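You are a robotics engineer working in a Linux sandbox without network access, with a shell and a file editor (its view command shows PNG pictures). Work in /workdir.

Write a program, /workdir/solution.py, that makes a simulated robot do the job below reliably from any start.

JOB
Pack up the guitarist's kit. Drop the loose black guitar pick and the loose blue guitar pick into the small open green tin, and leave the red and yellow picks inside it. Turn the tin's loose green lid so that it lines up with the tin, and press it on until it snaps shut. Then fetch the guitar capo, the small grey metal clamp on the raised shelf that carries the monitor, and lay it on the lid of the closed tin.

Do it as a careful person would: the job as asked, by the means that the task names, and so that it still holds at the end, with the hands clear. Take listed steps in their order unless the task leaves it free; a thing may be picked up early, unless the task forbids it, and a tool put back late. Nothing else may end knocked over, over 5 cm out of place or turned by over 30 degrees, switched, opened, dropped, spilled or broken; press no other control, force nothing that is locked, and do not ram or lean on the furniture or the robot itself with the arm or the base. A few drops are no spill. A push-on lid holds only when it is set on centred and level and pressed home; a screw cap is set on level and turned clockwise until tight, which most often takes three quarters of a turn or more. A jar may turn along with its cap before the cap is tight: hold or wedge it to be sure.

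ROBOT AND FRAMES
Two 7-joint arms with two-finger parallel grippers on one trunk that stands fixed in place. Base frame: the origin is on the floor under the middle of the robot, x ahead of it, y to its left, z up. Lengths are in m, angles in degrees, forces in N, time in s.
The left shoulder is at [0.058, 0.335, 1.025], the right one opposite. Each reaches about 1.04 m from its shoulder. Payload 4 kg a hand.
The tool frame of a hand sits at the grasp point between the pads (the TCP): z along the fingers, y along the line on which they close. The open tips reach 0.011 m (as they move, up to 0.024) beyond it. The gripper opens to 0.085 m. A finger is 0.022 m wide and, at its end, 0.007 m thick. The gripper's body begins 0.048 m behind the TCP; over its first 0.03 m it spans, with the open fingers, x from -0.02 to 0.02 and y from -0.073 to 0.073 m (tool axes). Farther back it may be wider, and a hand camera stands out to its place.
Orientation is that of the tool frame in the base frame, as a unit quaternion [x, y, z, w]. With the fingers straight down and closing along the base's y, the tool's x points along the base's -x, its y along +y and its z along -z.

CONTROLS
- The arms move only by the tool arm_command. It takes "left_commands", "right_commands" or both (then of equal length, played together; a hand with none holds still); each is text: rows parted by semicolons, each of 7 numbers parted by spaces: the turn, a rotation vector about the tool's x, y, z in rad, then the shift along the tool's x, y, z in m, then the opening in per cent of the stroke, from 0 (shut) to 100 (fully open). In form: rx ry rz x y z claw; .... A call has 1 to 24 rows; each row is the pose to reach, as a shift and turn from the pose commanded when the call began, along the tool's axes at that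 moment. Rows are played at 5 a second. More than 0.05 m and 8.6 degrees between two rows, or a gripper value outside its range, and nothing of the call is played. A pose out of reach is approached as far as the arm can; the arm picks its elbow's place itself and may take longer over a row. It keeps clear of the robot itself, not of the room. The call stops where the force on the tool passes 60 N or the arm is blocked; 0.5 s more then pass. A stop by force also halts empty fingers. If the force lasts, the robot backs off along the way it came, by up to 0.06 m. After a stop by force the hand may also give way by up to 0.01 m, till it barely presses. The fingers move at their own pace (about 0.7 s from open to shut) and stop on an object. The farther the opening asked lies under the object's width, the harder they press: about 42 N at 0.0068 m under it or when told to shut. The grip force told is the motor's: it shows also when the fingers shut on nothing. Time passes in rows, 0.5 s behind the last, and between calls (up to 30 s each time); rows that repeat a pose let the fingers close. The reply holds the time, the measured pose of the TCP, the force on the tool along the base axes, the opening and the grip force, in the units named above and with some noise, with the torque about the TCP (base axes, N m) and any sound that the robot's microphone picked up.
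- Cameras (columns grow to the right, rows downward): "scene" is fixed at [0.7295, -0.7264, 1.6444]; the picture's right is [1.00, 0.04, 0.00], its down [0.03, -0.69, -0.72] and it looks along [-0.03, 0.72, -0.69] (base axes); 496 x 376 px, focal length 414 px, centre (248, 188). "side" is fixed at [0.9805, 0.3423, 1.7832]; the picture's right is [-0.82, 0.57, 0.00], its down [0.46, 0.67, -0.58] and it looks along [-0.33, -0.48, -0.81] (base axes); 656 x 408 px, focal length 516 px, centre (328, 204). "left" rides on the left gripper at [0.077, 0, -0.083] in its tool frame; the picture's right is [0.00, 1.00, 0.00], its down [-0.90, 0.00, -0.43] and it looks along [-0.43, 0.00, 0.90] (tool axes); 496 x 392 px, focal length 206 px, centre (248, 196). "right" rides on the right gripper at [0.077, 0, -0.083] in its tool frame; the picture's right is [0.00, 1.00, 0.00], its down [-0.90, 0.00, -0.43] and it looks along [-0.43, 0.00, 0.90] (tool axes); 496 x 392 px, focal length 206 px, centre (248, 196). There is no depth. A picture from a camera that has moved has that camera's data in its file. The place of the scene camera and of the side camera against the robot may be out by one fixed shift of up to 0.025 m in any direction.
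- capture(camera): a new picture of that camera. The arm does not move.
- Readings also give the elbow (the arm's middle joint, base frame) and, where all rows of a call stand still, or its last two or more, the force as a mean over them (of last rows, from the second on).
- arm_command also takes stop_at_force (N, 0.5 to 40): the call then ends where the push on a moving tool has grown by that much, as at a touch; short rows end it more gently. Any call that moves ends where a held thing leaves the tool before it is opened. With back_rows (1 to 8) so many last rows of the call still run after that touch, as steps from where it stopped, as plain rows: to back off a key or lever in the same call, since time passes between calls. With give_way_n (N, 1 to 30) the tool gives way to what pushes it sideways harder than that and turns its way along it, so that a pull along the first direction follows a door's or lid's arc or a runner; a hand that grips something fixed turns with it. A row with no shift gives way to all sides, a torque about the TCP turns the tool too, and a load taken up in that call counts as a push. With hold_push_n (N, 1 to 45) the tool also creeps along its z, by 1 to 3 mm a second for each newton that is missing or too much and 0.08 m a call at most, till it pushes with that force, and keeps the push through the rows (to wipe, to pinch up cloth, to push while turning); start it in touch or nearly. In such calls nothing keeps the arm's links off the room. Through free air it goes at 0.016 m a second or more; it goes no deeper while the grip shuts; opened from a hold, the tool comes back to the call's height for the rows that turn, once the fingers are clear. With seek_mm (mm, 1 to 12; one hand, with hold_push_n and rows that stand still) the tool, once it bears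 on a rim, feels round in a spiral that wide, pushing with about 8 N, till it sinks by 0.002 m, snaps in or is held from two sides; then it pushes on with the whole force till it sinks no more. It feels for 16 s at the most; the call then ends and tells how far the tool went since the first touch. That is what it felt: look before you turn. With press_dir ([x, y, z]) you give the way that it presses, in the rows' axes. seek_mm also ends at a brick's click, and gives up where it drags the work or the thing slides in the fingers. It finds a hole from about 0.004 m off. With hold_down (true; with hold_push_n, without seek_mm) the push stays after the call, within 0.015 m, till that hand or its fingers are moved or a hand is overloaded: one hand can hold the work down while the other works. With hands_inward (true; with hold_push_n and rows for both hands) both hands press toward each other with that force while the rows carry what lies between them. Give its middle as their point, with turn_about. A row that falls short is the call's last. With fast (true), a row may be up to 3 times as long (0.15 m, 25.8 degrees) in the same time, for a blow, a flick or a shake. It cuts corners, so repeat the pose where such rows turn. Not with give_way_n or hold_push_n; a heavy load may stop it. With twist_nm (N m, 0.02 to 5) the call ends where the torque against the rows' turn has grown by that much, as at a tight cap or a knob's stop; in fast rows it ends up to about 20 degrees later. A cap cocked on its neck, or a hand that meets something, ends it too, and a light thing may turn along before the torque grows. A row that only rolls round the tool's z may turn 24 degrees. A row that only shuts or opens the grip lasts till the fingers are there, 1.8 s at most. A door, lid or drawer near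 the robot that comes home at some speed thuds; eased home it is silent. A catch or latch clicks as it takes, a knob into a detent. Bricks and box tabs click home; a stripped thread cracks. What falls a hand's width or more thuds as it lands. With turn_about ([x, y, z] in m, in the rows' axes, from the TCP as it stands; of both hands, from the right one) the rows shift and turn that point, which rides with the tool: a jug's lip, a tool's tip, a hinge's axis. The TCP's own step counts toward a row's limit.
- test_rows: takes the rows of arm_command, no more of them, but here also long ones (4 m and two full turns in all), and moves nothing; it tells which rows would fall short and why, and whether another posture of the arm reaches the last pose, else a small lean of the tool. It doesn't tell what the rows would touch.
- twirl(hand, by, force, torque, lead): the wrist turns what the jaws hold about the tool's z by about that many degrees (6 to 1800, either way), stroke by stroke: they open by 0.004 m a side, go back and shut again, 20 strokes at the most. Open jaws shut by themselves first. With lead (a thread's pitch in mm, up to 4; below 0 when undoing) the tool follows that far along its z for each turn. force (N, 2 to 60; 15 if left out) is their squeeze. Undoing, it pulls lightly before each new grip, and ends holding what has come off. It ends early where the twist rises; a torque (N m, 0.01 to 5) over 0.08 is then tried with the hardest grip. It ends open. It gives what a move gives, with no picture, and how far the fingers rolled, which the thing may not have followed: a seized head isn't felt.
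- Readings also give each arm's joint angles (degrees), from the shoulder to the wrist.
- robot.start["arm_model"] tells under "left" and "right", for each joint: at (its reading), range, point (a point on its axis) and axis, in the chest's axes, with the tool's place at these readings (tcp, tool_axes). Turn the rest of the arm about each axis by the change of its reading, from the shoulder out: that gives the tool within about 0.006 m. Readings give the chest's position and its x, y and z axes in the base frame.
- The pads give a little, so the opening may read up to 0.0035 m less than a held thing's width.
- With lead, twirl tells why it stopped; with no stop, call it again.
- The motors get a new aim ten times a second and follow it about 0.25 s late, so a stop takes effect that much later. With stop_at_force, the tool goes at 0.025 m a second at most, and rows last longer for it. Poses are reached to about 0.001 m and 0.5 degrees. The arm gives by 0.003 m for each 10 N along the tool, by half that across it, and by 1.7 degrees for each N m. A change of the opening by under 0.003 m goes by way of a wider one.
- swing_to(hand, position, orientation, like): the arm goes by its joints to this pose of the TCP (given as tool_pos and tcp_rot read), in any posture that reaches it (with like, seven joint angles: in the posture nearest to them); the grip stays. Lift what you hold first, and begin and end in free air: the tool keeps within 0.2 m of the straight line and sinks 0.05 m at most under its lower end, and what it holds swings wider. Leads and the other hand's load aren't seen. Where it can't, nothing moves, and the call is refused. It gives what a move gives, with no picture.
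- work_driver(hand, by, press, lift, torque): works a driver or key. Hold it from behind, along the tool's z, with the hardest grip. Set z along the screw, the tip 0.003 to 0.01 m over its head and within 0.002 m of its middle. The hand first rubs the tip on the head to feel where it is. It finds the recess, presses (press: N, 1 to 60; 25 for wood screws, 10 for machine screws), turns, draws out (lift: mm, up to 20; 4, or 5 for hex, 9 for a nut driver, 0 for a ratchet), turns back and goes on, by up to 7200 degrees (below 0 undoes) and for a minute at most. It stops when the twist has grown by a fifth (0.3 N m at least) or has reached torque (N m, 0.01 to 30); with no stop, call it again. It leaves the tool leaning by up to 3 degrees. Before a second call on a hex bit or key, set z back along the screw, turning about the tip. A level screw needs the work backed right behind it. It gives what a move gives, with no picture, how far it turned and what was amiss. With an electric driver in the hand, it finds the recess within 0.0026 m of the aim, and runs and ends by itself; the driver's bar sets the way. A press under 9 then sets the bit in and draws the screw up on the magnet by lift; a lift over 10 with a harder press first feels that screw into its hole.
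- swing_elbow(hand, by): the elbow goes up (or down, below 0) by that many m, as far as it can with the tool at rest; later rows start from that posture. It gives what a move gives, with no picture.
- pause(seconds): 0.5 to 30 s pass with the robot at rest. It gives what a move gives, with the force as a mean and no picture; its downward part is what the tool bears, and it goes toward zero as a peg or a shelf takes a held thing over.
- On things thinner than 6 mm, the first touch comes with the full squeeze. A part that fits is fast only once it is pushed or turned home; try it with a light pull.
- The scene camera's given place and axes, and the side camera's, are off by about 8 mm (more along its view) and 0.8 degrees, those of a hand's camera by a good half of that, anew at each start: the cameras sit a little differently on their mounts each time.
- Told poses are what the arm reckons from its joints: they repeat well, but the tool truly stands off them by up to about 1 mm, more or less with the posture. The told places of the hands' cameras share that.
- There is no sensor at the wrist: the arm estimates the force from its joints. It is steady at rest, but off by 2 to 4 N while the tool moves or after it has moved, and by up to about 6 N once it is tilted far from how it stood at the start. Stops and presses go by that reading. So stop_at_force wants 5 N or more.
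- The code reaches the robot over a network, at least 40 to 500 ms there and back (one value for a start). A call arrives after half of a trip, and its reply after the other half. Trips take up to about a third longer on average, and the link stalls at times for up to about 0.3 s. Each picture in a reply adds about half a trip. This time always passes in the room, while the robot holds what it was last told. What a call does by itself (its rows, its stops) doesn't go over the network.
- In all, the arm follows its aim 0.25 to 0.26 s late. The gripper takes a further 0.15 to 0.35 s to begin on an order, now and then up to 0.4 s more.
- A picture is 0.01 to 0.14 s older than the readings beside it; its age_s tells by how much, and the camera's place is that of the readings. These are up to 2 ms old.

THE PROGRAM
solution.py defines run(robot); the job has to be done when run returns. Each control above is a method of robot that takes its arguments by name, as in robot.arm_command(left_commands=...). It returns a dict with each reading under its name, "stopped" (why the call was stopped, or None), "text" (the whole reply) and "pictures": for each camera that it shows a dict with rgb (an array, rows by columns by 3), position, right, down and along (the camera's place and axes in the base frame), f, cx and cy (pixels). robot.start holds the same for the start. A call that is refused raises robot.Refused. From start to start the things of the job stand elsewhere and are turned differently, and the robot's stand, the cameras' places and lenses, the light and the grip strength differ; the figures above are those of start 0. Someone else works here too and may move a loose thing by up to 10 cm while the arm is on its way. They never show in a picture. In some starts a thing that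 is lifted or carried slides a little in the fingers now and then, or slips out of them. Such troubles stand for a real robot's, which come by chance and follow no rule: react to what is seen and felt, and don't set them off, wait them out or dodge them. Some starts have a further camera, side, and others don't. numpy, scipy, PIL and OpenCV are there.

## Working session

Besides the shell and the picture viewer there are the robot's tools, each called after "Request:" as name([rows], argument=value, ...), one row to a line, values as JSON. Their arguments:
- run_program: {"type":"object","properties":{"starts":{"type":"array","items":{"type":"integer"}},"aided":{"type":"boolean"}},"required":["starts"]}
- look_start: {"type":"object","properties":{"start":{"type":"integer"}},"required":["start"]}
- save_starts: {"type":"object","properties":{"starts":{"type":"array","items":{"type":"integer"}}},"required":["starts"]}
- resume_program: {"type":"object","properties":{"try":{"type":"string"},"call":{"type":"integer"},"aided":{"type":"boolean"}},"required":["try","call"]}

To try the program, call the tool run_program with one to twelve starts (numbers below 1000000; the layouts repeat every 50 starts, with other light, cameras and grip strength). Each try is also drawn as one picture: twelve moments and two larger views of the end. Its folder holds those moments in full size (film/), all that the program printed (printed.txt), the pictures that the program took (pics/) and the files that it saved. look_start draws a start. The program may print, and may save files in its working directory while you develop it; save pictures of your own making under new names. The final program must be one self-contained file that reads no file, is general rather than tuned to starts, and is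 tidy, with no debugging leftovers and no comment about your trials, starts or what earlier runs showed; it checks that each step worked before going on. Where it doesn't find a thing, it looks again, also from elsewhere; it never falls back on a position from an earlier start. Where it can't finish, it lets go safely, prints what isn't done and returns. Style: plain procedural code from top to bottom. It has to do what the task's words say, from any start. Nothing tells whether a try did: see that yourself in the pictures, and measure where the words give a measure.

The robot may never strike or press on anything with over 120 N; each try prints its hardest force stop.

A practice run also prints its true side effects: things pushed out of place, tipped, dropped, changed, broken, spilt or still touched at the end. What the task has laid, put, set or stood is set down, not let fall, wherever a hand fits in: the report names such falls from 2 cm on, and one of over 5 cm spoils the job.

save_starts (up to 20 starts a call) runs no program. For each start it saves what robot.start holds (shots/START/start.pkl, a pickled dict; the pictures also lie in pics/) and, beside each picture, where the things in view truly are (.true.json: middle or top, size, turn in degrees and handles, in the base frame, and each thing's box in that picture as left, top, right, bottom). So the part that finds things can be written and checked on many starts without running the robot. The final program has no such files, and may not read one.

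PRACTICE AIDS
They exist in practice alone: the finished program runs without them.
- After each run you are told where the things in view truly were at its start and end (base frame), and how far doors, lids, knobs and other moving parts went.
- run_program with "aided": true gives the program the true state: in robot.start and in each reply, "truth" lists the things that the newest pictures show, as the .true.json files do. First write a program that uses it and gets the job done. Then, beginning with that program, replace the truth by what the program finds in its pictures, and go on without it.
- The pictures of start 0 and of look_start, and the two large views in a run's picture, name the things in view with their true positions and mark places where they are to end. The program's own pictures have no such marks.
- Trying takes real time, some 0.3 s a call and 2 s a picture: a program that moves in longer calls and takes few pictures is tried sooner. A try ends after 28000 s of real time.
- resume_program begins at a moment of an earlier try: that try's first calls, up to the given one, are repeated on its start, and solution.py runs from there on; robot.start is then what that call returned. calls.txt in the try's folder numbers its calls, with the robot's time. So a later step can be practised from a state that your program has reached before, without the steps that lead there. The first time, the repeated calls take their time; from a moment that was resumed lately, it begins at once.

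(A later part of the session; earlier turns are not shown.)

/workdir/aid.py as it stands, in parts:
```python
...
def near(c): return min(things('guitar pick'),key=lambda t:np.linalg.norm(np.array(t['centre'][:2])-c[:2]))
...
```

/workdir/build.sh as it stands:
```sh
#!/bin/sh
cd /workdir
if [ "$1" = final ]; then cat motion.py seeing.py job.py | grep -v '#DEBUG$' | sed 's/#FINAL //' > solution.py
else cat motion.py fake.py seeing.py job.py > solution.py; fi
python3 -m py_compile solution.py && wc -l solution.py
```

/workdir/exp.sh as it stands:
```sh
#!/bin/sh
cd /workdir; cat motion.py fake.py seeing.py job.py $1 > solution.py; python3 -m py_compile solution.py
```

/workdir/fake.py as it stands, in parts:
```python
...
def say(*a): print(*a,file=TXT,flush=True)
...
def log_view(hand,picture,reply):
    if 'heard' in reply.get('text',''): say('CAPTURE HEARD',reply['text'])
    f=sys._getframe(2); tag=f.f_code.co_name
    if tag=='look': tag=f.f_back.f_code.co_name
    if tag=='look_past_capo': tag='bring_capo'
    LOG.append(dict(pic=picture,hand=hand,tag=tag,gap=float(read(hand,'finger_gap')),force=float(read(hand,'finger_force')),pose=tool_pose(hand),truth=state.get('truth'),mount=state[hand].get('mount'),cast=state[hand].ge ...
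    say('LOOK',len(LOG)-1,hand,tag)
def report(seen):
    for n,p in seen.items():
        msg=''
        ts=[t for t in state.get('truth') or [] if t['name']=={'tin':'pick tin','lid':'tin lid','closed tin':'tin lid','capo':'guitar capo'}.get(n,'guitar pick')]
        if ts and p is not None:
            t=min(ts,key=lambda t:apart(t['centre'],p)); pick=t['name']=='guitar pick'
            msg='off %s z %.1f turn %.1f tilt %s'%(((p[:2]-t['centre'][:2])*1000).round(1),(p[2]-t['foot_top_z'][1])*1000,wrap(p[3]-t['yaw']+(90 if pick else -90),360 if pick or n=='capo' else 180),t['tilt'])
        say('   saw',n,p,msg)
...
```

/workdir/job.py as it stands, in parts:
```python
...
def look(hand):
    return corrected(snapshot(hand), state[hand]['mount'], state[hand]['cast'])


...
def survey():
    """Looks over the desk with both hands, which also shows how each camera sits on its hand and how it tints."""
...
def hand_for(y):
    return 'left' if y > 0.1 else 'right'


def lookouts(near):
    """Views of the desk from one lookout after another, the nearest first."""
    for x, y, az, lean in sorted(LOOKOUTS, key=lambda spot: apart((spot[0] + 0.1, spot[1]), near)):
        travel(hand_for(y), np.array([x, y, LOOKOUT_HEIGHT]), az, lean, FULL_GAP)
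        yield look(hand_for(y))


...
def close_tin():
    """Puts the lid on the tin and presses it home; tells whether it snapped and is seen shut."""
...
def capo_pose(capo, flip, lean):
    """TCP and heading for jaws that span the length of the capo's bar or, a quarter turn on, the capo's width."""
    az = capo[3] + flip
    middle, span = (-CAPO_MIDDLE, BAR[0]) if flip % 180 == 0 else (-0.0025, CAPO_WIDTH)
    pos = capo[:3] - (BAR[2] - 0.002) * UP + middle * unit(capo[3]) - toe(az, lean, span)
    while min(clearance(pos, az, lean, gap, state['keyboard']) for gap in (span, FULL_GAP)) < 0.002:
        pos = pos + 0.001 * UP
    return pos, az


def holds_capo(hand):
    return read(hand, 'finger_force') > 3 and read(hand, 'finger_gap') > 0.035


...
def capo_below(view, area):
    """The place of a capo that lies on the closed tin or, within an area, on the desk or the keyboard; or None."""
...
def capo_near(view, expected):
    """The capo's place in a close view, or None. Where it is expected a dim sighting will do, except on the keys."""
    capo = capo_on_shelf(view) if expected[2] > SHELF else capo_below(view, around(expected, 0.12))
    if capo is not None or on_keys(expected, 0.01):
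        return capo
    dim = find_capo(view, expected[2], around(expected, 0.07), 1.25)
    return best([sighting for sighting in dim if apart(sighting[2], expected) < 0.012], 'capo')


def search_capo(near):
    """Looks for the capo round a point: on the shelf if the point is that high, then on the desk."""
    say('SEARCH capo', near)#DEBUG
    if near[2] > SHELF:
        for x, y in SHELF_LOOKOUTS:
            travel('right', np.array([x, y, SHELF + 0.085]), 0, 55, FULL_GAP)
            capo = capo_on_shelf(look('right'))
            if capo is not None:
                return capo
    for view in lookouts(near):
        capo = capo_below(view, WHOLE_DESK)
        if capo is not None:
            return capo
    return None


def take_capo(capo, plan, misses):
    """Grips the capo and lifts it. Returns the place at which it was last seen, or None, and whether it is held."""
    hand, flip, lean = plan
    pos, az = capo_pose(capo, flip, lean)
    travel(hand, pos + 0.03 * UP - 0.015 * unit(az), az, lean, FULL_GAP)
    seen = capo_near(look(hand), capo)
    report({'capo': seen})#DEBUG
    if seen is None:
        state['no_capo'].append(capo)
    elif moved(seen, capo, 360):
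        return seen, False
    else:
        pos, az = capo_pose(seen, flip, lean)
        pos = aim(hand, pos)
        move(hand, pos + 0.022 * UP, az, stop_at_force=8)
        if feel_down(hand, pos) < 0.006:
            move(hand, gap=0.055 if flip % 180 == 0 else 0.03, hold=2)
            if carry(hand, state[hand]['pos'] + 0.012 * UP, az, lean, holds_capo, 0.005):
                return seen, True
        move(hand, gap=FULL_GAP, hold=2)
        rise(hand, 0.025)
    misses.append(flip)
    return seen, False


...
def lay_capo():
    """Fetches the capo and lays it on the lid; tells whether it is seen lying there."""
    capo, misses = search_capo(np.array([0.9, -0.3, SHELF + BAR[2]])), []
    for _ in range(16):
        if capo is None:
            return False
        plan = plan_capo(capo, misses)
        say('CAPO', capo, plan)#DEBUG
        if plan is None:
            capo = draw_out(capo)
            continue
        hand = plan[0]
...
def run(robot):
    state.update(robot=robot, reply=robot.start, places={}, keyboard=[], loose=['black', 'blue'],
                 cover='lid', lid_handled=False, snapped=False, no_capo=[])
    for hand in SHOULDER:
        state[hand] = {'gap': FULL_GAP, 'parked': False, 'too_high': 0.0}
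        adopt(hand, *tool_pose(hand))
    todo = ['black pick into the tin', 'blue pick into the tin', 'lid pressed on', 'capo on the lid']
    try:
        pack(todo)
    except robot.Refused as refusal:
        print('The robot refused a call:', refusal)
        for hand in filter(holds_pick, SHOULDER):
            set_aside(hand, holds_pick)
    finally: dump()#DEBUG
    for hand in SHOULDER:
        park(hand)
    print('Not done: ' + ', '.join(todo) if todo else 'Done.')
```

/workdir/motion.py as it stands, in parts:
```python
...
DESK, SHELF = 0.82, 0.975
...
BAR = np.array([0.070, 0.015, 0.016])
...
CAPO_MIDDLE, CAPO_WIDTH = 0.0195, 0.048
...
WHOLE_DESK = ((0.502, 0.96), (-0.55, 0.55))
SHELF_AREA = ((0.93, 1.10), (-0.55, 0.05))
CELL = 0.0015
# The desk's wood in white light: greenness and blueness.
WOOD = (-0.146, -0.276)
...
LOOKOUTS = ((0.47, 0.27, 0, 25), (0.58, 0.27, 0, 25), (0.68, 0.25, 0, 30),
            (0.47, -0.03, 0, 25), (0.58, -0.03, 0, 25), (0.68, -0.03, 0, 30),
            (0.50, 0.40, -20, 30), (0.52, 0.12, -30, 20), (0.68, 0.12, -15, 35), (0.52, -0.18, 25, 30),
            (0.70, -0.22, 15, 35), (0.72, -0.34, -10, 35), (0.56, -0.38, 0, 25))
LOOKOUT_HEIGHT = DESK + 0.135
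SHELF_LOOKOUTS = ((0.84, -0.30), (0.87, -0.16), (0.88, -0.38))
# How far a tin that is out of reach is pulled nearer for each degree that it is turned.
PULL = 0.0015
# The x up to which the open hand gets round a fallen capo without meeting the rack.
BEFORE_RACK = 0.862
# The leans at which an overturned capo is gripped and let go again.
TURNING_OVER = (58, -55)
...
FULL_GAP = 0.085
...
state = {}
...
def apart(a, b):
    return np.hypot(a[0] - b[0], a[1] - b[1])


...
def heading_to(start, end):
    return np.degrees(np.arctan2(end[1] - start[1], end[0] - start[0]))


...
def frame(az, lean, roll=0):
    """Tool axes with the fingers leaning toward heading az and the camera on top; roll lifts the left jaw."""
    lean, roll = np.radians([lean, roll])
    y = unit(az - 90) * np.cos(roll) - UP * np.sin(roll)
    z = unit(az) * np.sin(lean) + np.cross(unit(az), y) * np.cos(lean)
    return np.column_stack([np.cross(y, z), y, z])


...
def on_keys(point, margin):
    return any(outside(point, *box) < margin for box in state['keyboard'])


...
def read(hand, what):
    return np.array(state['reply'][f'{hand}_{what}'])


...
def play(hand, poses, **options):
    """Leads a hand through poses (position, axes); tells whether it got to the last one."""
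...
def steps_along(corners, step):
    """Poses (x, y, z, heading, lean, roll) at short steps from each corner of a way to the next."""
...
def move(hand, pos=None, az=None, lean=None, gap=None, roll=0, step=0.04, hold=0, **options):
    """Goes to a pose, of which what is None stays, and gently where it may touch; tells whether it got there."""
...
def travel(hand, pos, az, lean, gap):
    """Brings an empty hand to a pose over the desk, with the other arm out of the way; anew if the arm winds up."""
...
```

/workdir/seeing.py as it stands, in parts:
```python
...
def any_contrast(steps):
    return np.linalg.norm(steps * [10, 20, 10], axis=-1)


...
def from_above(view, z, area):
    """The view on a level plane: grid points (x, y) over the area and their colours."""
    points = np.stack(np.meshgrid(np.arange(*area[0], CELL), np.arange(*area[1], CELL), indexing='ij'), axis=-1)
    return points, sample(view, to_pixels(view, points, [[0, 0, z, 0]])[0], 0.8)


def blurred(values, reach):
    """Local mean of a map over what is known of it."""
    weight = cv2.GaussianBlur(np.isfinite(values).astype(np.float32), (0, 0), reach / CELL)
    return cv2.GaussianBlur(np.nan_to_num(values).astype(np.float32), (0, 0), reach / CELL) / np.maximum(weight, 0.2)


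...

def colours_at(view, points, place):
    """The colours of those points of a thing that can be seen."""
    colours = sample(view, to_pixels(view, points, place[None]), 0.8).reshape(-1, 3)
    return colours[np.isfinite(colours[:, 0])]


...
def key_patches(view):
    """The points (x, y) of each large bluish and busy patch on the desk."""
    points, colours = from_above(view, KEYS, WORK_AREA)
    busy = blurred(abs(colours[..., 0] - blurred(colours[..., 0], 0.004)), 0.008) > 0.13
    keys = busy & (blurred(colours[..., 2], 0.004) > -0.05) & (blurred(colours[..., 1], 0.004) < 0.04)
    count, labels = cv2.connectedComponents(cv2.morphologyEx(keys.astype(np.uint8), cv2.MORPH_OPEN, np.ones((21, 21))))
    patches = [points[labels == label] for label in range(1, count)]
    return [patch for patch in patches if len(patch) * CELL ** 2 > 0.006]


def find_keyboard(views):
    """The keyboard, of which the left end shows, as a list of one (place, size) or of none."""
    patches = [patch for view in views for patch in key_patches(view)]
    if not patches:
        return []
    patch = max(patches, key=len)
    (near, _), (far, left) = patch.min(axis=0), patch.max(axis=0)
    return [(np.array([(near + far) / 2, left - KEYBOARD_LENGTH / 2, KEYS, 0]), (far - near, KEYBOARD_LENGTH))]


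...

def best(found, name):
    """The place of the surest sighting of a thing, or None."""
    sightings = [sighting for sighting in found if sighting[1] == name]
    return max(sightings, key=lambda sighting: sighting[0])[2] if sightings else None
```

View /workdir/v/a.png

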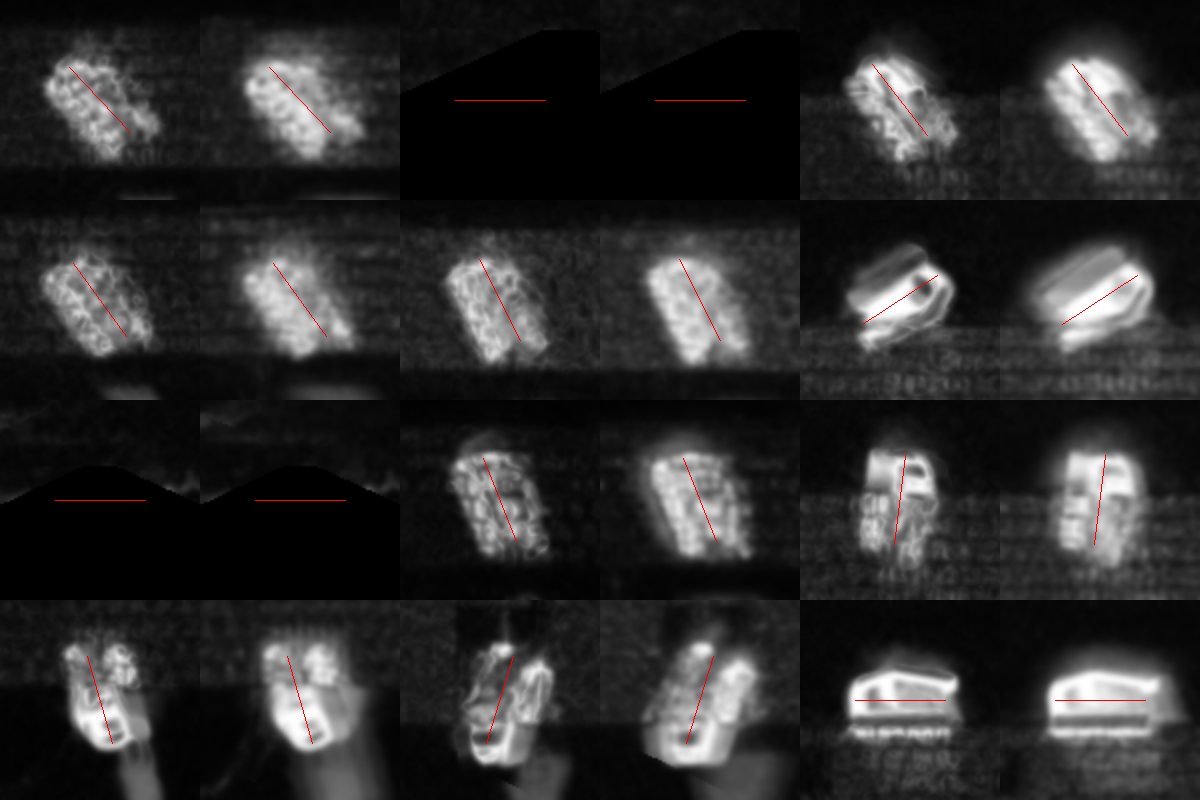

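```bash
cd /workdir && python3 - <<'E'
import re
def sub(f,a,b):
    s=open(f).read(); assert s.count(a)==1,(f,a,s.count(a)); open(f,'w').write(s.replace(a,b))
sub('motion.py',"""SHELF_AREA = ((0.93, 1.10), (-0.55, 0.05))
""","""SHELF_AREA = ((0.93, 1.10), (-0.55, 0.05))
BELOW_SHELF = ((0.56, 0.96), (-0.60, -0.04))
""")
sub('motion.py',"""SHELF_LOOKOUTS = ((0.84, -0.30), (0.87, -0.16), (0.88, -0.38))
""","""SHELF_LOOKOUTS = ((0.84, -0.30), (0.87, -0.16), (0.88, -0.38))
BELOW_LOOKOUTS = ((0.67, -0.46, 25, 35), (0.65, -0.31, 0, 35), (0.67, -0.16, -25, 35))
""")
sub('motion.py',"""# The leans at which an overturned""","""# Grips on the capo, by the bar's ends and across its width: middle (toward the frame), span, opening asked.
CAPO_GRIPS = {0: (-CAPO_MIDDLE, BAR[0], 0.055), 90: (-0.0025, CAPO_WIDTH, 0.01)}
# The leans at which an overturned""")
sub('seeing.py',"""def colours_at(view""","""def patches(points, mask, least, most=1):
    \"\"\"The points (x, y) of each patch of a mask whose area lies between these bounds.\"\"\"
    count, labels = cv2.connectedComponents(mask)
    found = [points[labels == label] for label in range(1, count)]
    return [patch for patch in found if least < len(patch) * CELL ** 2 < most]


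def colours_at(view""")
sub('seeing.py',"""    count, labels = cv2.connectedComponents(cv2.morphologyEx(keys.astype(np.uint8), cv2.MORPH_OPEN, np.ones((21, 21))))
    patches = [points[labels == label] for label in range(1, count)]
    return [patch for patch in patches if len(patch) * CELL ** 2 > 0.006]
""","""    return patches(points, cv2.morphologyEx(keys.astype(np.uint8), cv2.MORPH_OPEN, np.ones((21, 21))), 0.006)
""")
sub('seeing.py',"""    patches = [patch for view in views for patch in key_patches(view)]
    if not patches:
        return []
    patch = max(patches, key=len)
""","""    patch = max((patch for view in views for patch in key_patches(view)), key=len, default=None)
    if patch is None:
        return []
""")
sub('seeing.py',"""def best(found, name):""","""def find_fallen(earlier_views, later_views):
    \"\"\"Sightings of the capo, however it lies, as what is new in views from the same poses; it counts as overturned.\"\"\"
    changes = []
    for pair in zip(earlier_views, later_views):
        (points, earlier), (_, later) = (from_above(view, DESK + 0.018, BELOW_SHELF) for view in pair)
        change = any_contrast(later - earlier - np.nanmedian(later - earlier, axis=(0, 1)))
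        changes.append(np.where(np.isfinite(change), blurred(np.minimum(change, 8), 0.002), np.nan))
    changed = (np.fmin.reduce(changes) > 3) & (np.isfinite(changes).sum(axis=0) > 1)
    mask, found = cv2.morphologyEx(changed.astype(np.uint8), cv2.MORPH_CLOSE, np.ones((7, 7))), []
    for patch in patches(points, mask, 0.0008, 0.0055):
        across = np.linalg.eigh(np.cov(patch.T))[1][:, 0]
        found.append((len(patch), 'capo', np.array([*patch.mean(axis=0), DESK + BAR[2], heading_to((0, 0), across), 0])))
    return found


def best(found, name):""")
sub('job.py',"""def lookouts(near):
    \"\"\"Views of the desk from one lookout after another, the nearest first.\"\"\"
    for x, y, az, lean in sorted(LOOKOUTS, key=lambda spot: apart((spot[0] + 0.1, spot[1]), near)):
        travel(hand_for(y), np.array([x, y, LOOKOUT_HEIGHT]), az, lean, FULL_GAP)
        yield look(hand_for(y))
""","""def look_from(spot):
    x, y, az, lean = spot
    travel(hand_for(y), np.array([x, y, LOOKOUT_HEIGHT]), az, lean, FULL_GAP)
    return look(hand_for(y))


def lookouts(near):
    \"\"\"Views of the desk from one lookout after another, the nearest first.\"\"\"
    return map(look_from, sorted(LOOKOUTS, key=lambda spot: apart((spot[0] + 0.1, spot[1]), near)))
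""")
sub('job.py',"""    middle, span = (-CAPO_MIDDLE, BAR[0]) if flip % 180 == 0 else (-0.0025, CAPO_WIDTH)
""","""    middle, span, shut = CAPO_GRIPS[flip % 180]
""")
sub('job.py',"for gap in (span, FULL_GAP)) < 0.002","for gap in (shut, span, FULL_GAP)) < 0.002")
sub('job.py',"read(hand, 'finger_gap') > 0.035","read(hand, 'finger_gap') > 0.012")
sub('job.py',"move(hand, gap=0.055 if flip % 180 == 0 else 0.03, hold=2)","move(hand, gap=CAPO_GRIPS[flip % 180][2], hold=2)")
sub('job.py',"""    if capo is not None or on_keys(expected, 0.01):
        return capo
""","""    # Against the keys, its outline tells less than the change that it has made.
    if expected is state['fallen'] and (capo is None or on_keys(capo, 0.03)):
        return expected
    if capo is not None or on_keys(expected, 0.01):
        return capo
""")
sub('job.py',"""def search_capo(near):
    \"\"\"Looks for the capo round a point: on the shelf if the point is that high, then on the desk.\"\"\"
""","""def capo_fallen():
    \"\"\"The place of a capo that has come to lie below the shelf since the first look there, or None.\"\"\"
    found = find_fallen(state['below_shelf'], map(look_from, BELOW_LOOKOUTS))
    state['fallen'] = best([each for each in found if apart(each[2], state['places']['closed tin']) > 0.1], 'capo')
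    say('FALLEN', [(n * CELL ** 2, p) for n, _, p in found])#DEBUG
    report({'capo': state['fallen']})#DEBUG
    return state['fallen']


def search_capo(near):
    \"\"\"Looks for the capo round a point: on the shelf if the point is that high, then below it and over the desk.\"\"\"
""")
sub('job.py',"""    for view in lookouts(near):
        capo = capo_below(view, WHOLE_DESK)
""","""    if near[1] < BELOW_SHELF[1][1] and capo_fallen() is not None:
        return state['fallen']
    for view in lookouts(near):
        capo = capo_below(view, WHOLE_DESK)
""")
sub('job.py',"""Returns the place at which it was last seen, or None, and whether it is held.""","""Returns its place, or None where that is in doubt, and whether it is held.""")
sub('job.py',"""    misses.append(flip)
    return seen, False
""","""    misses.append(flip)
    return None, False
""")
sub('job.py',"""    capo, misses = search_capo(np.array([0.9, -0.3, SHELF + BAR[2]])), []
""","""    state['below_shelf'] = [look_from(spot) for spot in BELOW_LOOKOUTS]
    capo, misses = search_capo(np.array([0.9, -0.3, SHELF + BAR[2]])), []
""")
sub('job.py',"snapped=False, no_capo=[])","snapped=False, no_capo=[], fallen=None)")
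s=open('fake.py').read()
s=s.replace("    if tag=='look_past_capo'","    if tag=='look_from': tag=f.f_back.f_back.f_code.co_name\n    if tag=='look_past_capo'")
open('fake.py','w').write(s)
E
cat > e37.py <<'E'

_bring = bring_capo
def bring_capo(hand, flip, lean):
    arm = state[hand]
    if arm['pos'][2] > SHELF and not state.get('dropped'):
        state['dropped'] = True
        rng = np.random.default_rng(int(abs(state['places']['closed tin'][0]) * 1e7))
        y, z = arm['pos'][1:]
        step = rng.choice([0.025, 0.025, 0.012, 0.006]); x = rng.uniform(0.87, 0.95) - (0.025 - step)
        way = [(p[:3], frame(*p[3:])) for p in steps_along([np.array([*arm['pos'], arm['az'], lean, 0]), np.array([0.84, y, z, 0, lean, 0])], step)]
        n = max(1, sum(p[0] > x for p, _ in way))
        say('DROP', step, x, n, len(way))
        play(hand, way[:n])
        arm['gap'] = 0.078
        play(hand, way[n:] + way[-1:] * 2)
        move(hand, np.array([0.84, y, z]), gap=0.03, hold=3)
        return False
    return _bring(hand, flip, lean)

def pack(todo):
    state['loose'] = []
    survey()
    print('RESULT', close_tin() and lay_capo())
E
./build.sh final; awk 'length>120' solution.py; ./exp.sh e37.py
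```

```text
1639 solution.py
        found.append((len(patch), 'capo', np.array([*patch.mean(axis=0), DESK + BAR[2], heading_to((0, 0), across), 0])))
```

```bash
cd /workdir && python3 - <<'E'
s=open('seeing.py').read()
s=s.replace("""        across = np.linalg.eigh(np.cov(patch.T))[1][:, 0]
        found.append((len(patch), 'capo', np.array([*patch.mean(axis=0), DESK + BAR[2], heading_to((0, 0), across), 0])))
""","""        across = heading_to((0, 0), np.linalg.eigh(np.cov(patch.T))[1][:, 0])
        found.append((len(patch), 'capo', np.array([*patch.mean(axis=0), DESK + BAR[2], across, 0])))
""")
open('seeing.py','w').write(s)
E
./exp.sh e37.py
```

```text
(no output)
```

Request:
run_program(starts=[3,6,22,940,927,8,14,31,46,35], aided=true)

```text
start 3: the program ran to its end; ended at 247 s after 121 calls; force stops 0; side effects: none; picture: runs/116_start3/film.png
truly, at the start (base frame, m): guitar pick middle [0.754, 0.016, 0.821], turned -174.0 degrees; pick tin middle [0.737, -0.06, 0.83], turned 130.0 degrees; guitar pick middle [0.657, 0.281, 0.821], turned 22.0 degrees; guitar capo middle [0.988, -0.358, 0.987], turned -93.0 degrees; tin lid middle [0.63, 0.15, 0.824], turned -90.0 degrees
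truly, at the end (base frame, m): guitar pick middle [0.754, 0.016, 0.821], turned -174.0 degrees; pick tin middle [0.744, -0.061, 0.83], turned 130.0 degrees; guitar pick middle [0.657, 0.281, 0.821], turned 22.0 degrees; guitar capo middle [0.743, -0.064, 0.852], turned 50.0 degrees; tin lid middle [0.744, -0.061, 0.838], turned -50.0 degrees; gel wrist rest middle [0.596, -0.66, 0.828]; back arrow key middle [0.71, -0.453, 0.827], slid to -0.0 (shut 0.0, open 0.002); down arrow key middle [0.71, -0.471, 0.827], slid to -0.0 (shut 0.0, open 0.002); forward arrow key middle [0.71, -0.49, 0.827], slid to -0.0 (shut 0.0, open 0.002); second ctrl key middle [0.71, -0.426, 0.827], slid to -0.0 (shut 0.0, open 0.002); second fn key middle [0.71, -0.403, 0.827], slid to -0.0 (shut 0.0, open 0.002); keypad zero key middle [0.71, -0.522, 0.827], slid to -0.0 (shut 0.0, open 0.002); menu key middle [0.71, -0.382, 0.827], slid to -0.0 (shut 0.0, open 0.002); keypad dot key middle [0.71, -0.549, 0.827], slid to -0.0 (shut 0.0, open 0.002); second alt key middle [0.71, -0.359, 0.827], slid to -0.0 (shut 0.0, open 0.002); up arrow key middle [0.728, -0.471, 0.827], slid to -0.0 (shut 0.0, open 0.002)
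truly, parts that move: back arrow key slides from 0 (shut) to 2 (open) mm: -0 at the start, -0 to -0 on the way, -0 at the end; second ctrl key slides from 0 (shut) to 2 (open) mm: -0 at the start, -0 to -0 on the way, -0 at the end; down arrow key slides from 0 (shut) to 2 (open) mm: -0 at the start, -0 to -0 on the way, -0 at the end; forward arrow key slides from 0 (shut) to 2 (open) mm: -0 at the start, -0 to -0 on the way, -0 at the end; second fn key slides from 0 (shut) to 2 (open) mm: -0 at the start, -0 to -0 on the way, -0 at the end; menu key slides from 0 (shut) to 2 (open) mm: -0 at the start, -0 to -0 on the way, -0 at the end; keypad zero key slides from 0 (shut) to 2 (open) mm: -0 at the start, -0 to -0 on the way, -0 at the end; second alt key slides from 0 (shut) to 2 (open) mm: -0 at the start, -0 to 0.3 on the way, -0 at the end
RESULT True
Not done: black pick into the tin, blue pick into the tin, lid pressed on, capo on the lid

start 6: the program ran to its end; ended at 237 s after 134 calls; force stops 0; side effects: none; picture: runs/116_start6/film.png
truly, at the start (base frame, m): guitar pick middle [0.646, -0.012, 0.821], turned -169.0 degrees; pick tin middle [0.684, 0.073, 0.83], turned -24.0 degrees; guitar pick middle [0.756, 0.315, 0.821], turned -25.0 degrees; guitar capo middle [0.988, -0.308, 0.987], turned -93.0 degrees; tin lid middle [0.63, 0.2, 0.824], turned -90.0 degrees
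truly, at the end (base frame, m): guitar pick middle [0.646, -0.012, 0.821], turned -169.0 degrees; pick tin middle [0.689, 0.074, 0.83], turned -24.0 degrees; guitar pick middle [0.756, 0.315, 0.821], turned -25.0 degrees; guitar capo middle [0.69, 0.077, 0.852], turned -110.0 degrees; tin lid middle [0.689, 0.074, 0.838], turned -24.0 degrees; gel wrist rest middle [0.596, -0.61, 0.828]; pop filter middle [0.378, -0.865, 1.02], turned to -0.0 degrees (shut 0.0, open -60.0); keypad zero key middle [0.71, -0.472, 0.827], slid to -0.0 (shut 0.0, open 0.002); down arrow key middle [0.71, -0.421, 0.827], slid to -0.0 (shut 0.0, open 0.002); back arrow key middle [0.71, -0.403, 0.827], slid to -0.0 (shut 0.0, open 0.002); second ctrl key middle [0.71, -0.376, 0.827], slid to -0.0 (shut 0.0, open 0.002); keypad enter key middle [0.719, -0.517, 0.827], slid to -0.0 (shut 0.0, open 0.002); second fn key middle [0.71, -0.353, 0.827], slid to -0.0 (shut 0.0, open 0.002); up arrow key middle [0.728, -0.421, 0.827], slid to -0.0 (shut 0.0, open 0.002); menu key middle [0.71, -0.332, 0.827], slid to -0.0 (shut 0.0, open 0.002); second shift key middle [0.728, -0.364, 0.827], slid to -0.0 (shut 0.0, open 0.002)
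truly, parts that move: forward arrow key slides from 0 (shut) to 2 (open) mm: -0 at the start, -0 to -0 on the way, -0 at the end; keypad zero key slides from 0 (shut) to 2 (open) mm: -0 at the start, -0 to -0 on the way, -0 at the end; down arrow key slides from 0 (shut) to 2 (open) mm: -0 at the start, -0 to -0 on the way, -0 at the end; back arrow key slides from 0 (shut) to 2 (open) mm: -0 at the start, -0 to -0 on the way, -0 at the end; keypad dot key slides from 0 (shut) to 2 (open) mm: -0 at the start, -0 to -0 on the way, -0 at the end; second ctrl key slides from 0 (shut) to 2 (open) mm: -0 at the start, -0 to -0 on the way, -0 at the end; second fn key slides from 0 (shut) to 2 (open) mm: -0 at the start, -0 to -0 on the way, -0 at the end; pop filter turns from 0 (shut) to -60 (open) degrees: -0 at the start, -0 to -0 on the way, -0 at the end
RESULT True
Not done: black pick into the tin, blue pick into the tin, lid pressed on, capo on the lid

start 22: the program ran to its end; ended at 264 s after 137 calls; force stops 0; side effects: none; picture: runs/116_start22/film.png
truly, at the start (base frame, m): guitar pick middle [0.532, 0.124, 0.821], turned 70.0 degrees; pick tin middle [0.671, -0.014, 0.83], turned -31.0 degrees; guitar pick middle [0.592, 0.11, 0.821], turned -160.0 degrees; guitar capo middle [0.988, -0.308, 0.987], turned -93.0 degrees; tin lid middle [0.63, 0.2, 0.824], turned -90.0 degrees
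truly, at the end (base frame, m): guitar pick middle [0.532, 0.124, 0.821], turned 70.0 degrees; pick tin middle [0.678, -0.012, 0.83], turned -31.0 degrees; guitar pick middle [0.592, 0.11, 0.821], turned -160.0 degrees; guitar capo middle [0.678, -0.014, 0.852], turned 60.0 degrees; tin lid middle [0.678, -0.012, 0.838], turned -31.0 degrees; gel wrist rest middle [0.596, -0.61, 0.828]; keypad zero key middle [0.71, -0.472, 0.827], slid to -0.0 (shut 0.0, open 0.002); pop filter middle [0.378, -0.865, 1.02], turned to -0.0 degrees (shut 0.0, open -60.0); down arrow key middle [0.71, -0.421, 0.827], slid to -0.0 (shut 0.0, open 0.002); back arrow key middle [0.71, -0.403, 0.827], slid to -0.0 (shut 0.0, open 0.002); second ctrl key middle [0.71, -0.376, 0.827], slid to -0.0 (shut 0.0, open 0.002); keypad enter key middle [0.719, -0.517, 0.827], slid to -0.0 (shut 0.0, open 0.002); second fn key middle [0.71, -0.353, 0.827], slid to -0.0 (shut 0.0, open 0.002); menu key middle [0.71, -0.332, 0.827], slid to -0.0 (shut 0.0, open 0.002); second shift key middle [0.728, -0.364, 0.827], slid to -0.0 (shut 0.0, open 0.002); second alt key middle [0.71, -0.309, 0.827], slid to -0.0 (shut 0.0, open 0.002)
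truly, parts that move: forward arrow key slides from 0 (shut) to 2 (open) mm: -0 at the start, -0 to -0 on the way, -0 at the end; keypad zero key slides from 0 (shut) to 2 (open) mm: -0 at the start, -0 to -0 on the way, -0 at the end; down arrow key slides from 0 (shut) to 2 (open) mm: -0 at the start, -0 to -0 on the way, -0 at the end; back arrow key slides from 0 (shut) to 2 (open) mm: -0 at the start, -0 to -0 on the way, -0 at the end; keypad dot key slides from 0 (shut) to 2 (open) mm: -0 at the start, -0 to -0 on the way, -0 at the end; second ctrl key slides from 0 (shut) to 2 (open) mm: -0 at the start, -0 to -0 on the way, -0 at the end; second fn key slides from 0 (shut) to 2 (open) mm: -0 at the start, -0 to -0 on the way, -0 at the end; pop filter turns from 0 (shut) to -60 (open) degrees: -0 at the start, -0 to -0 on the way, -0 at the end
RESULT True
Not done: black pick into the tin, blue pick into the tin, lid pressed on, capo on the lid

start 940: the program ran to its end; ended at 251 s after 123 calls; force stops 0; side effects: none; picture: runs/116_start940/film.png
truly, at the start (base frame, m): guitar pick middle [0.521, -0.133, 0.821], turned 3.0 degrees; pick tin middle [0.756, 0.096, 0.83], turned -8.0 degrees; guitar pick middle [0.713, 0.232, 0.821], turned 165.0 degrees; guitar capo middle [0.988, -0.358, 0.987], turned -93.0 degrees; tin lid middle [0.63, 0.15, 0.824], turned -90.0 degrees; fn key middle [0.71, -0.204, 0.827], slid to -0.0 (shut 0.0, open 0.002); ctrl key middle [0.71, -0.178, 0.827], slid to -0.0 (shut 0.0, open 0.002); alt key middle [0.71, -0.227, 0.827], slid to -0.0 (shut 0.0, open 0.002)
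truly, at the end (base frame, m): guitar pick middle [0.521, -0.133, 0.821], turned 3.0 degrees; pick tin middle [0.762, 0.099, 0.83], turned -7.0 degrees; guitar pick middle [0.713, 0.232, 0.821], turned 165.0 degrees; guitar capo middle [0.759, 0.099, 0.852], turned -69.0 degrees; tin lid middle [0.762, 0.099, 0.838], turned -7.0 degrees; gel wrist rest middle [0.596, -0.66, 0.828]; back arrow key middle [0.71, -0.453, 0.827], slid to -0.0 (shut 0.0, open 0.002); down arrow key middle [0.71, -0.471, 0.827], slid to -0.0 (shut 0.0, open 0.002); forward arrow key middle [0.71, -0.49, 0.827], slid to -0.0 (shut 0.0, open 0.002); second ctrl key middle [0.71, -0.426, 0.827], slid to -0.0 (shut 0.0, open 0.002); second fn key middle [0.71, -0.403, 0.827], slid to -0.0 (shut 0.0, open 0.002); keypad zero key middle [0.71, -0.522, 0.827], slid to -0.0 (shut 0.0, open 0.002); menu key middle [0.71, -0.382, 0.827], slid to -0.0 (shut 0.0, open 0.002); keypad dot key middle [0.71, -0.549, 0.827], slid to -0.0 (shut 0.0, open 0.002); second alt key middle [0.71, -0.359, 0.827], slid to -0.0 (shut 0.0, open 0.002); up arrow key middle [0.728, -0.471, 0.827], slid to -0.0 (shut 0.0, open 0.002)
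truly, parts that move: fn key slides from 0 (shut) to 2 (open) mm: -0 at the start, -0 to -0 on the way, -0 at the end; ctrl key slides from 0 (shut) to 2 (open) mm: -0 at the start, -0 to -0 on the way, -0 at the end; alt key slides from 0 (shut) to 2 (open) mm: -0 at the start, -0 to -0 on the way, -0 at the end; back arrow key slides from 0 (shut) to 2 (open) mm: -0 at the start, -0 to -0 on the way, -0 at the end; down arrow key slides from 0 (shut) to 2 (open) mm: -0 at the start, -0 to -0 on the way, -0 at the end; second ctrl key slides from 0 (shut) to 2 (open) mm: -0 at the start, -0 to -0 on the way, -0 at the end; forward arrow key slides from 0 (shut) to 2 (open) mm: -0 at the start, -0 to -0 on the way, -0 at the end; second fn key slides from 0 (shut) to 2 (open) mm: -0 at the start, -0 to -0 on the way, -0 at the end
RESULT True
Not done: black pick into the tin, blue pick into the tin, lid pressed on, capo on the lid

start 927: the program ran to its end; ended at 257 s after 127 calls; force stops 0; side effects: none; picture: runs/116_start927/film.png
truly, at the start (base frame, m): guitar pick middle [0.808, -0.057, 0.821], turned -62.0 degrees; pick tin middle [0.634, 0.3, 0.83], turned -125.0 degrees; guitar pick middle [0.54, 0.082, 0.821], turned 88.0 degrees; guitar capo middle [0.988, -0.308, 0.987], turned -93.0 degrees; tin lid middle [0.63, 0.2, 0.824], turned -90.0 degrees
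truly, at the end (base frame, m): guitar pick middle [0.808, -0.057, 0.821], turned -62.0 degrees; pick tin middle [0.641, 0.301, 0.83], turned -125.0 degrees; guitar pick middle [0.54, 0.082, 0.821], turned 88.0 degrees; guitar capo middle [0.639, 0.301, 0.853], turned -80.0 degrees; tin lid middle [0.641, 0.301, 0.839], turned -125.0 degrees; gel wrist rest middle [0.596, -0.61, 0.828]; guitar pick middle [0.625, 0.309, 0.825], turned -35.0 degrees; guitar pick middle [0.655, 0.288, 0.825], turned -35.0 degrees; pop filter middle [0.378, -0.865, 1.02], turned to -0.0 degrees (shut 0.0, open -60.0); second shift key middle [0.728, -0.364, 0.827], slid to -0.0 (shut 0.0, open 0.002); instant print middle [0.825, 0.472, 0.981], turned -86.0 degrees
truly, parts that move: keypad zero key slides from 0 (shut) to 2 (open) mm: -0 at the start, -0 to -0 on the way, -0 at the end; keypad dot key slides from 0 (shut) to 2 (open) mm: -0 at the start, -0 to -0 on the way, -0 at the end; second ctrl key slides from 0 (shut) to 2 (open) mm: -0 at the start, -0 to -0 on the way, -0 at the end; pop filter turns from 0 (shut) to -60 (open) degrees: -0 at the start, -0 to -0 on the way, -0 at the end; keypad enter key slides from 0 (shut) to 2 (open) mm: -0 at the start, -0 to -0 on the way, -0 at the end; second shift key slides from 0 (shut) to 2 (open) mm: -0 at the start, -0 to -0 on the way, -0 at the end; second alt key slides from 0 (shut) to 2 (open) mm: -0 at the start, -0 to -0 on the way, -0 at the end; input load knob turns from 0 (shut) to 270 (open) degrees: 190 at the start, 190 to 190 on the way, 190 at the end
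RESULT True
Not done: black pick into the tin, blue pick into the tin, lid pressed on, capo on the lid

start 8: the program ran to its end; ended at 214 s after 124 calls; force stops 0; side effects: none; picture: runs/116_start8/film.png
truly, at the start (base frame, m): guitar pick middle [0.548, -0.042, 0.821], turned 72.0 degrees; pick tin middle [0.698, 0.0, 0.83], turned 103.0 degrees; guitar pick middle [0.6, -0.051, 0.821], turned -59.0 degrees; guitar capo middle [0.988, -0.358, 0.987], turned -93.0 degrees; tin lid middle [0.63, 0.15, 0.824], turned -90.0 degrees
truly, at the end (base frame, m): guitar pick middle [0.548, -0.042, 0.821], turned 72.0 degrees; pick tin middle [0.704, -0.003, 0.83], turned 103.0 degrees; guitar pick middle [0.6, -0.051, 0.821], turned -59.0 degrees; guitar capo middle [0.705, -0.002, 0.852], turned -158.0 degrees; tin lid middle [0.704, -0.003, 0.838], turned -77.0 degrees; gel wrist rest middle [0.596, -0.659, 0.828]; back arrow key middle [0.71, -0.453, 0.827], slid to -0.0 (shut 0.0, open 0.002); down arrow key middle [0.71, -0.471, 0.827], slid to -0.0 (shut 0.0, open 0.002); forward arrow key middle [0.71, -0.489, 0.827], slid to -0.0 (shut 0.0, open 0.002); second ctrl key middle [0.71, -0.425, 0.827], slid to -0.0 (shut 0.0, open 0.002); second fn key middle [0.71, -0.402, 0.827], slid to -0.0 (shut 0.0, open 0.002); keypad zero key middle [0.71, -0.521, 0.827], slid to -0.0 (shut 0.0, open 0.002); menu key middle [0.71, -0.382, 0.827], slid to -0.0 (shut 0.0, open 0.002); second alt key middle [0.71, -0.359, 0.827], slid to -0.0 (shut 0.0, open 0.002); up arrow key middle [0.728, -0.471, 0.827], slid to -0.0 (shut 0.0, open 0.002); second shift key middle [0.728, -0.414, 0.827], slid to -0.0 (shut 0.0, open 0.002)
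truly, parts that move: back arrow key slides from 0 (shut) to 2 (open) mm: -0 at the start, -0 to -0 on the way, -0 at the end; down arrow key slides from 0 (shut) to 2 (open) mm: -0 at the start, -0 to -0 on the way, -0 at the end; second ctrl key slides from 0 (shut) to 2 (open) mm: -0 at the start, -0 to -0 on the way, -0 at the end; forward arrow key slides from 0 (shut) to 2 (open) mm: -0 at the start, -0 to -0 on the way, -0 at the end; second fn key slides from 0 (shut) to 2 (open) mm: -0 at the start, -0 to -0 on the way, -0 at the end; menu key slides from 0 (shut) to 2 (open) mm: -0 at the start, -0 to -0 on the way, -0 at the end; keypad zero key slides from 0 (shut) to 2 (open) mm: -0 at the start, -0 to -0 on the way, -0 at the end; second alt key slides from 0 (shut) to 2 (open) mm: -0 at the start, -0 to -0 on the way, -0 at the end
RESULT True
Not done: black pick into the tin, blue pick into the tin, lid pressed on, capo on the lid

start 14: the program ran to its end; ended at 249 s after 122 calls; force stops 0; side effects: none; picture: runs/116_start14/film.png
truly, at the start (base frame, m): guitar pick middle [0.512, -0.032, 0.821], turned 21.0 degrees; pick tin middle [0.597, 0.014, 0.83], turned 23.0 degrees; guitar pick middle [0.693, 0.04, 0.821], turned -131.0 degrees; guitar capo middle [0.988, -0.308, 0.987], turned -93.0 degrees; tin lid middle [0.63, 0.2, 0.824], turned -90.0 degrees; guitar pick middle [0.591, 0.032, 0.825], turned 113.0 degrees; guitar pick middle [0.605, -0.001, 0.825], turned 113.0 degrees
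truly, at the end (base frame, m): guitar pick middle [0.512, -0.032, 0.821], turned 21.0 degrees; pick tin middle [0.603, 0.012, 0.83], turned 23.0 degrees; guitar pick middle [0.693, 0.04, 0.821], turned -131.0 degrees; guitar capo middle [0.602, 0.01, 0.852], turned 120.0 degrees; tin lid middle [0.603, 0.012, 0.838], turned -157.0 degrees; gel wrist rest middle [0.596, -0.61, 0.828]; keypad zero key middle [0.71, -0.472, 0.827], slid to -0.0 (shut 0.0, open 0.002); forward arrow key middle [0.71, -0.44, 0.827], slid to -0.0 (shut 0.0, open 0.002); pop filter middle [0.378, -0.865, 1.02], turned to -0.0 degrees (shut 0.0, open -60.0); down arrow key middle [0.71, -0.421, 0.827], slid to -0.0 (shut 0.0, open 0.002); keypad dot key middle [0.71, -0.499, 0.827], slid to -0.0 (shut 0.0, open 0.002); back arrow key middle [0.71, -0.403, 0.827], slid to -0.0 (shut 0.0, open 0.002); second ctrl key middle [0.71, -0.376, 0.827], slid to -0.0 (shut 0.0, open 0.002); keypad enter key middle [0.719, -0.517, 0.827], slid to -0.0 (shut 0.0, open 0.002); second fn key middle [0.71, -0.353, 0.827], slid to -0.0 (shut 0.0, open 0.002); keypad one key middle [0.728, -0.462, 0.827], slid to -0.0 (shut 0.0, open 0.002)
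truly, parts that move: forward arrow key slides from 0 (shut) to 2 (open) mm: -0 at the start, -0 to -0 on the way, -0 at the end; keypad zero key slides from 0 (shut) to 2 (open) mm: -0 at the start, -0 to -0 on the way, -0 at the end; down arrow key slides from 0 (shut) to 2 (open) mm: -0 at the start, -0 to -0 on the way, -0 at the end; back arrow key slides from 0 (shut) to 2 (open) mm: -0 at the start, -0 to -0 on the way, -0 at the end; keypad dot key slides from 0 (shut) to 2 (open) mm: -0 at the start, -0 to -0 on the way, -0 at the end; second ctrl key slides from 0 (shut) to 2 (open) mm: -0 at the start, -0 to -0 on the way, -0 at the end; pop filter turns from 0 (shut) to -60 (open) degrees: -0 at the start, -0 to -0 on the way, -0 at the end; second fn key slides from 0 (shut) to 2 (open) mm: -0 at the start, -0 to -0 on the way, -0 at the end
RESULT True
Not done: black pick into the tin, blue pick into the tin, lid pressed on, capo on the lid

start 31: the program ran to its end; ended at 430 s after 228 calls; force stops 0; side effects: none; picture: runs/116_start31/film.png
truly, at the start (base frame, m): guitar pick middle [0.722, -0.02, 0.821], turned -71.0 degrees; pick tin middle [0.539, -0.011, 0.83], turned -179.0 degrees; guitar pick middle [0.728, 0.134, 0.821], turned 114.0 degrees; guitar capo middle [0.988, -0.258, 0.987], turned -93.0 degrees; tin lid middle [0.63, 0.25, 0.824], turned -90.0 degrees
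truly, at the end (base frame, m): guitar pick middle [0.722, -0.02, 0.821], turned -71.0 degrees; pick tin middle [0.544, -0.014, 0.83], turned -179.0 degrees; guitar pick middle [0.728, 0.134, 0.821], turned 114.0 degrees; guitar capo middle [0.542, -0.014, 0.852], turned 49.0 degrees; tin lid middle [0.544, -0.014, 0.838], turned -179.0 degrees; gel wrist rest middle [0.596, -0.56, 0.828]; pop filter middle [0.378, -0.815, 1.02], turned to -0.0 degrees (shut 0.0, open -60.0); keypad dot key middle [0.71, -0.449, 0.827], slid to -0.0 (shut 0.0, open 0.002); keypad zero key middle [0.71, -0.422, 0.827], slid to -0.0 (shut 0.0, open 0.002); forward arrow key middle [0.71, -0.39, 0.827], slid to -0.0 (shut 0.0, open 0.002); keypad enter key middle [0.719, -0.467, 0.827], slid to -0.0 (shut 0.0, open 0.002); down arrow key middle [0.71, -0.371, 0.827], slid to -0.0 (shut 0.0, open 0.002); back arrow key middle [0.71, -0.353, 0.827], slid to -0.0 (shut 0.0, open 0.002); keypad three key middle [0.728, -0.449, 0.827], slid to -0.0 (shut 0.0, open 0.002); keypad two key middle [0.728, -0.431, 0.827], slid to -0.0 (shut 0.0, open 0.002); keypad one key middle [0.728, -0.412, 0.827], slid to -0.0 (shut 0.0, open 0.002)
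truly, parts that move: pop filter turns from 0 (shut) to -60 (open) degrees: -0 at the start, -0 to -0 on the way, -0 at the end; keypad zero key slides from 0 (shut) to 2 (open) mm: -0 at the start, -0 to -0 on the way, -0 at the end; keypad enter key slides from 0 (shut) to 2 (open) mm: -0 at the start, -0 to -0 on the way, -0 at the end; back arrow key slides from 0 (shut) to 2 (open) mm: -0 at the start, -0 to -0 on the way, -0 at the end; second ctrl key slides from 0 (shut) to 2 (open) mm: -0 at the start, -0 to -0 on the way, -0 at the end; second fn key slides from 0 (shut) to 2 (open) mm: -0 at the start, -0 to -0 on the way, -0 at the end; menu key slides from 0 (shut) to 2 (open) mm: -0 at the start, -0 to -0 on the way, -0 at the end; ctrl key slides from 0 (shut) to 2 (open) mm: -0 at the start, -0 to -0 on the way, -0 at the end
RESULT True
Not done: black pick into the tin, blue pick into the tin, lid pressed on, capo on the lid

start 46: the program ran to its end; ended at 221 s after 111 calls; force stops 0; side effects: none; picture: runs/116_start46/film.png
truly, at the start (base frame, m): guitar pick middle [0.765, 0.148, 0.821], turned -98.0 degrees; pick tin middle [0.537, 0.115, 0.83], turned -118.0 degrees; guitar pick middle [0.735, 0.37, 0.821], turned 153.0 degrees; guitar capo middle [0.988, -0.258, 0.987], turned -93.0 degrees; tin lid middle [0.63, 0.25, 0.824], turned -90.0 degrees; guitar pick middle [0.521, 0.121, 0.825], turned -28.0 degrees; guitar pick middle [0.553, 0.104, 0.825], turned -28.0 degrees
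truly, at the end (base frame, m): guitar pick middle [0.765, 0.148, 0.821], turned -98.0 degrees; pick tin middle [0.543, 0.116, 0.83], turned -117.0 degrees; guitar pick middle [0.735, 0.37, 0.821], turned 153.0 degrees; guitar capo middle [0.541, 0.114, 0.852], turned -40.0 degrees; tin lid middle [0.543, 0.116, 0.838], turned -117.0 degrees; gel wrist rest middle [0.596, -0.56, 0.828]; pop filter middle [0.378, -0.815, 1.02], turned to -0.0 degrees (shut 0.0, open -60.0); keypad dot key middle [0.71, -0.449, 0.827], slid to -0.0 (shut 0.0, open 0.002); keypad zero key middle [0.71, -0.422, 0.827], slid to -0.0 (shut 0.0, open 0.002); forward arrow key middle [0.71, -0.39, 0.827], slid to -0.0 (shut 0.0, open 0.002); keypad enter key middle [0.719, -0.467, 0.827], slid to -0.0 (shut 0.0, open 0.002); down arrow key middle [0.71, -0.371, 0.827], slid to -0.0 (shut 0.0, open 0.002); back arrow key middle [0.71, -0.353, 0.827], slid to -0.0 (shut 0.0, open 0.002); second ctrl key middle [0.71, -0.326, 0.827], slid to -0.0 (shut 0.0, open 0.002); second fn key middle [0.71, -0.303, 0.827], slid to -0.0 (shut 0.0, open 0.002); instant print middle [0.825, 0.522, 0.981], turned -86.0 degrees
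truly, parts that move: pop filter turns from 0 (shut) to -60 (open) degrees: -0 at the start, -0 to -0 on the way, -0 at the end; keypad enter key slides from 0 (shut) to 2 (open) mm: -0 at the start, -0 to -0 on the way, -0 at the end; second ctrl key slides from 0 (shut) to 2 (open) mm: -0 at the start, -0 to -0 on the way, -0 at the end; second fn key slides from 0 (shut) to 2 (open) mm: -0 at the start, -0 to -0 on the way, -0 at the end; keypad four key slides from 0 (shut) to 2 (open) mm: -0 at the start, -0 to -0 on the way, -0 at the end; menu key slides from 0 (shut) to 2 (open) mm: -0 at the start, -0 to -0 on the way, -0 at the end; second shift key slides from 0 (shut) to 2 (open) mm: -0 at the start, -0 to -0 on the way, -0 at the end; ctrl key slides from 0 (shut) to 2 (open) mm: -0 at the start, -0 to -0 on the way, -0 at the end
RESULT True
Not done: black pick into the tin, blue pick into the tin, lid pressed on, capo on the lid

start 35: the program ran to its end; ended at 340 s after 173 calls; force stops 0; side effects: none; picture: runs/116_start35/film.png
truly, at the start (base frame, m): guitar pick middle [0.695, 0.057, 0.821], turned 4.0 degrees; pick tin middle [0.539, -0.049, 0.83], turned -67.0 degrees; guitar pick middle [0.845, 0.132, 0.821], turned 106.0 degrees; guitar capo middle [0.988, -0.308, 0.987], turned -93.0 degrees; tin lid middle [0.63, 0.2, 0.824], turned -90.0 degrees; guitar pick middle [0.524, -0.057, 0.825], turned 23.0 degrees; guitar pick middle [0.557, -0.043, 0.825], turned 23.0 degrees
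truly, at the end (base frame, m): guitar pick middle [0.695, 0.057, 0.821], turned 4.0 degrees; pick tin middle [0.545, -0.052, 0.83], turned -67.0 degrees; guitar pick middle [0.845, 0.132, 0.821], turned 106.0 degrees; guitar capo middle [0.542, -0.057, 0.852], turned 39.0 degrees; tin lid middle [0.545, -0.052, 0.838], turned -67.0 degrees; gel wrist rest middle [0.596, -0.61, 0.828]; keypad zero key middle [0.71, -0.472, 0.827], slid to -0.0 (shut 0.0, open 0.002); pop filter middle [0.378, -0.865, 1.02], turned to -0.0 degrees (shut 0.0, open -60.0); second ctrl key middle [0.71, -0.376, 0.827], slid to -0.0 (shut 0.0, open 0.002); keypad enter key middle [0.719, -0.517, 0.827], slid to -0.0 (shut 0.0, open 0.002); second shift key middle [0.728, -0.364, 0.827], slid to -0.0 (shut 0.0, open 0.002); instant print middle [0.825, 0.472, 0.981], turned -86.0 degrees; enter key middle [0.746, -0.369, 0.827], slid to -0.0 (shut 0.0, open 0.002)
truly, parts that move: keypad zero key slides from 0 (shut) to 2 (open) mm: -0 at the start, -0 to -0 on the way, -0 at the end; second ctrl key slides from 0 (shut) to 2 (open) mm: -0 at the start, -0 to -0 on the way, -0 at the end; pop filter turns from 0 (shut) to -60 (open) degrees: -0 at the start, -0 to -0 on the way, -0 at the end; keypad enter key slides from 0 (shut) to 2 (open) mm: -0 at the start, -0 to -0 on the way, -0 at the end; menu key slides from 0 (shut) to 2 (open) mm: -0 at the start, -0 to -0 on the way, -0 at the end; second shift key slides from 0 (shut) to 2 (open) mm: -0 at the start, -0 to -0 on the way, -0 at the end; second alt key slides from 0 (shut) to 2 (open) mm: -0 at the start, -0 to -0 on the way, -0 at the end; input load knob turns from 0 (shut) to 270 (open) degrees: 190 at the start, 190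 to 190 on the way, 190 at the end
RESULT True
Not done: black pick into the tin, blue pick into the tin, lid pressed on, capo on the lid
```

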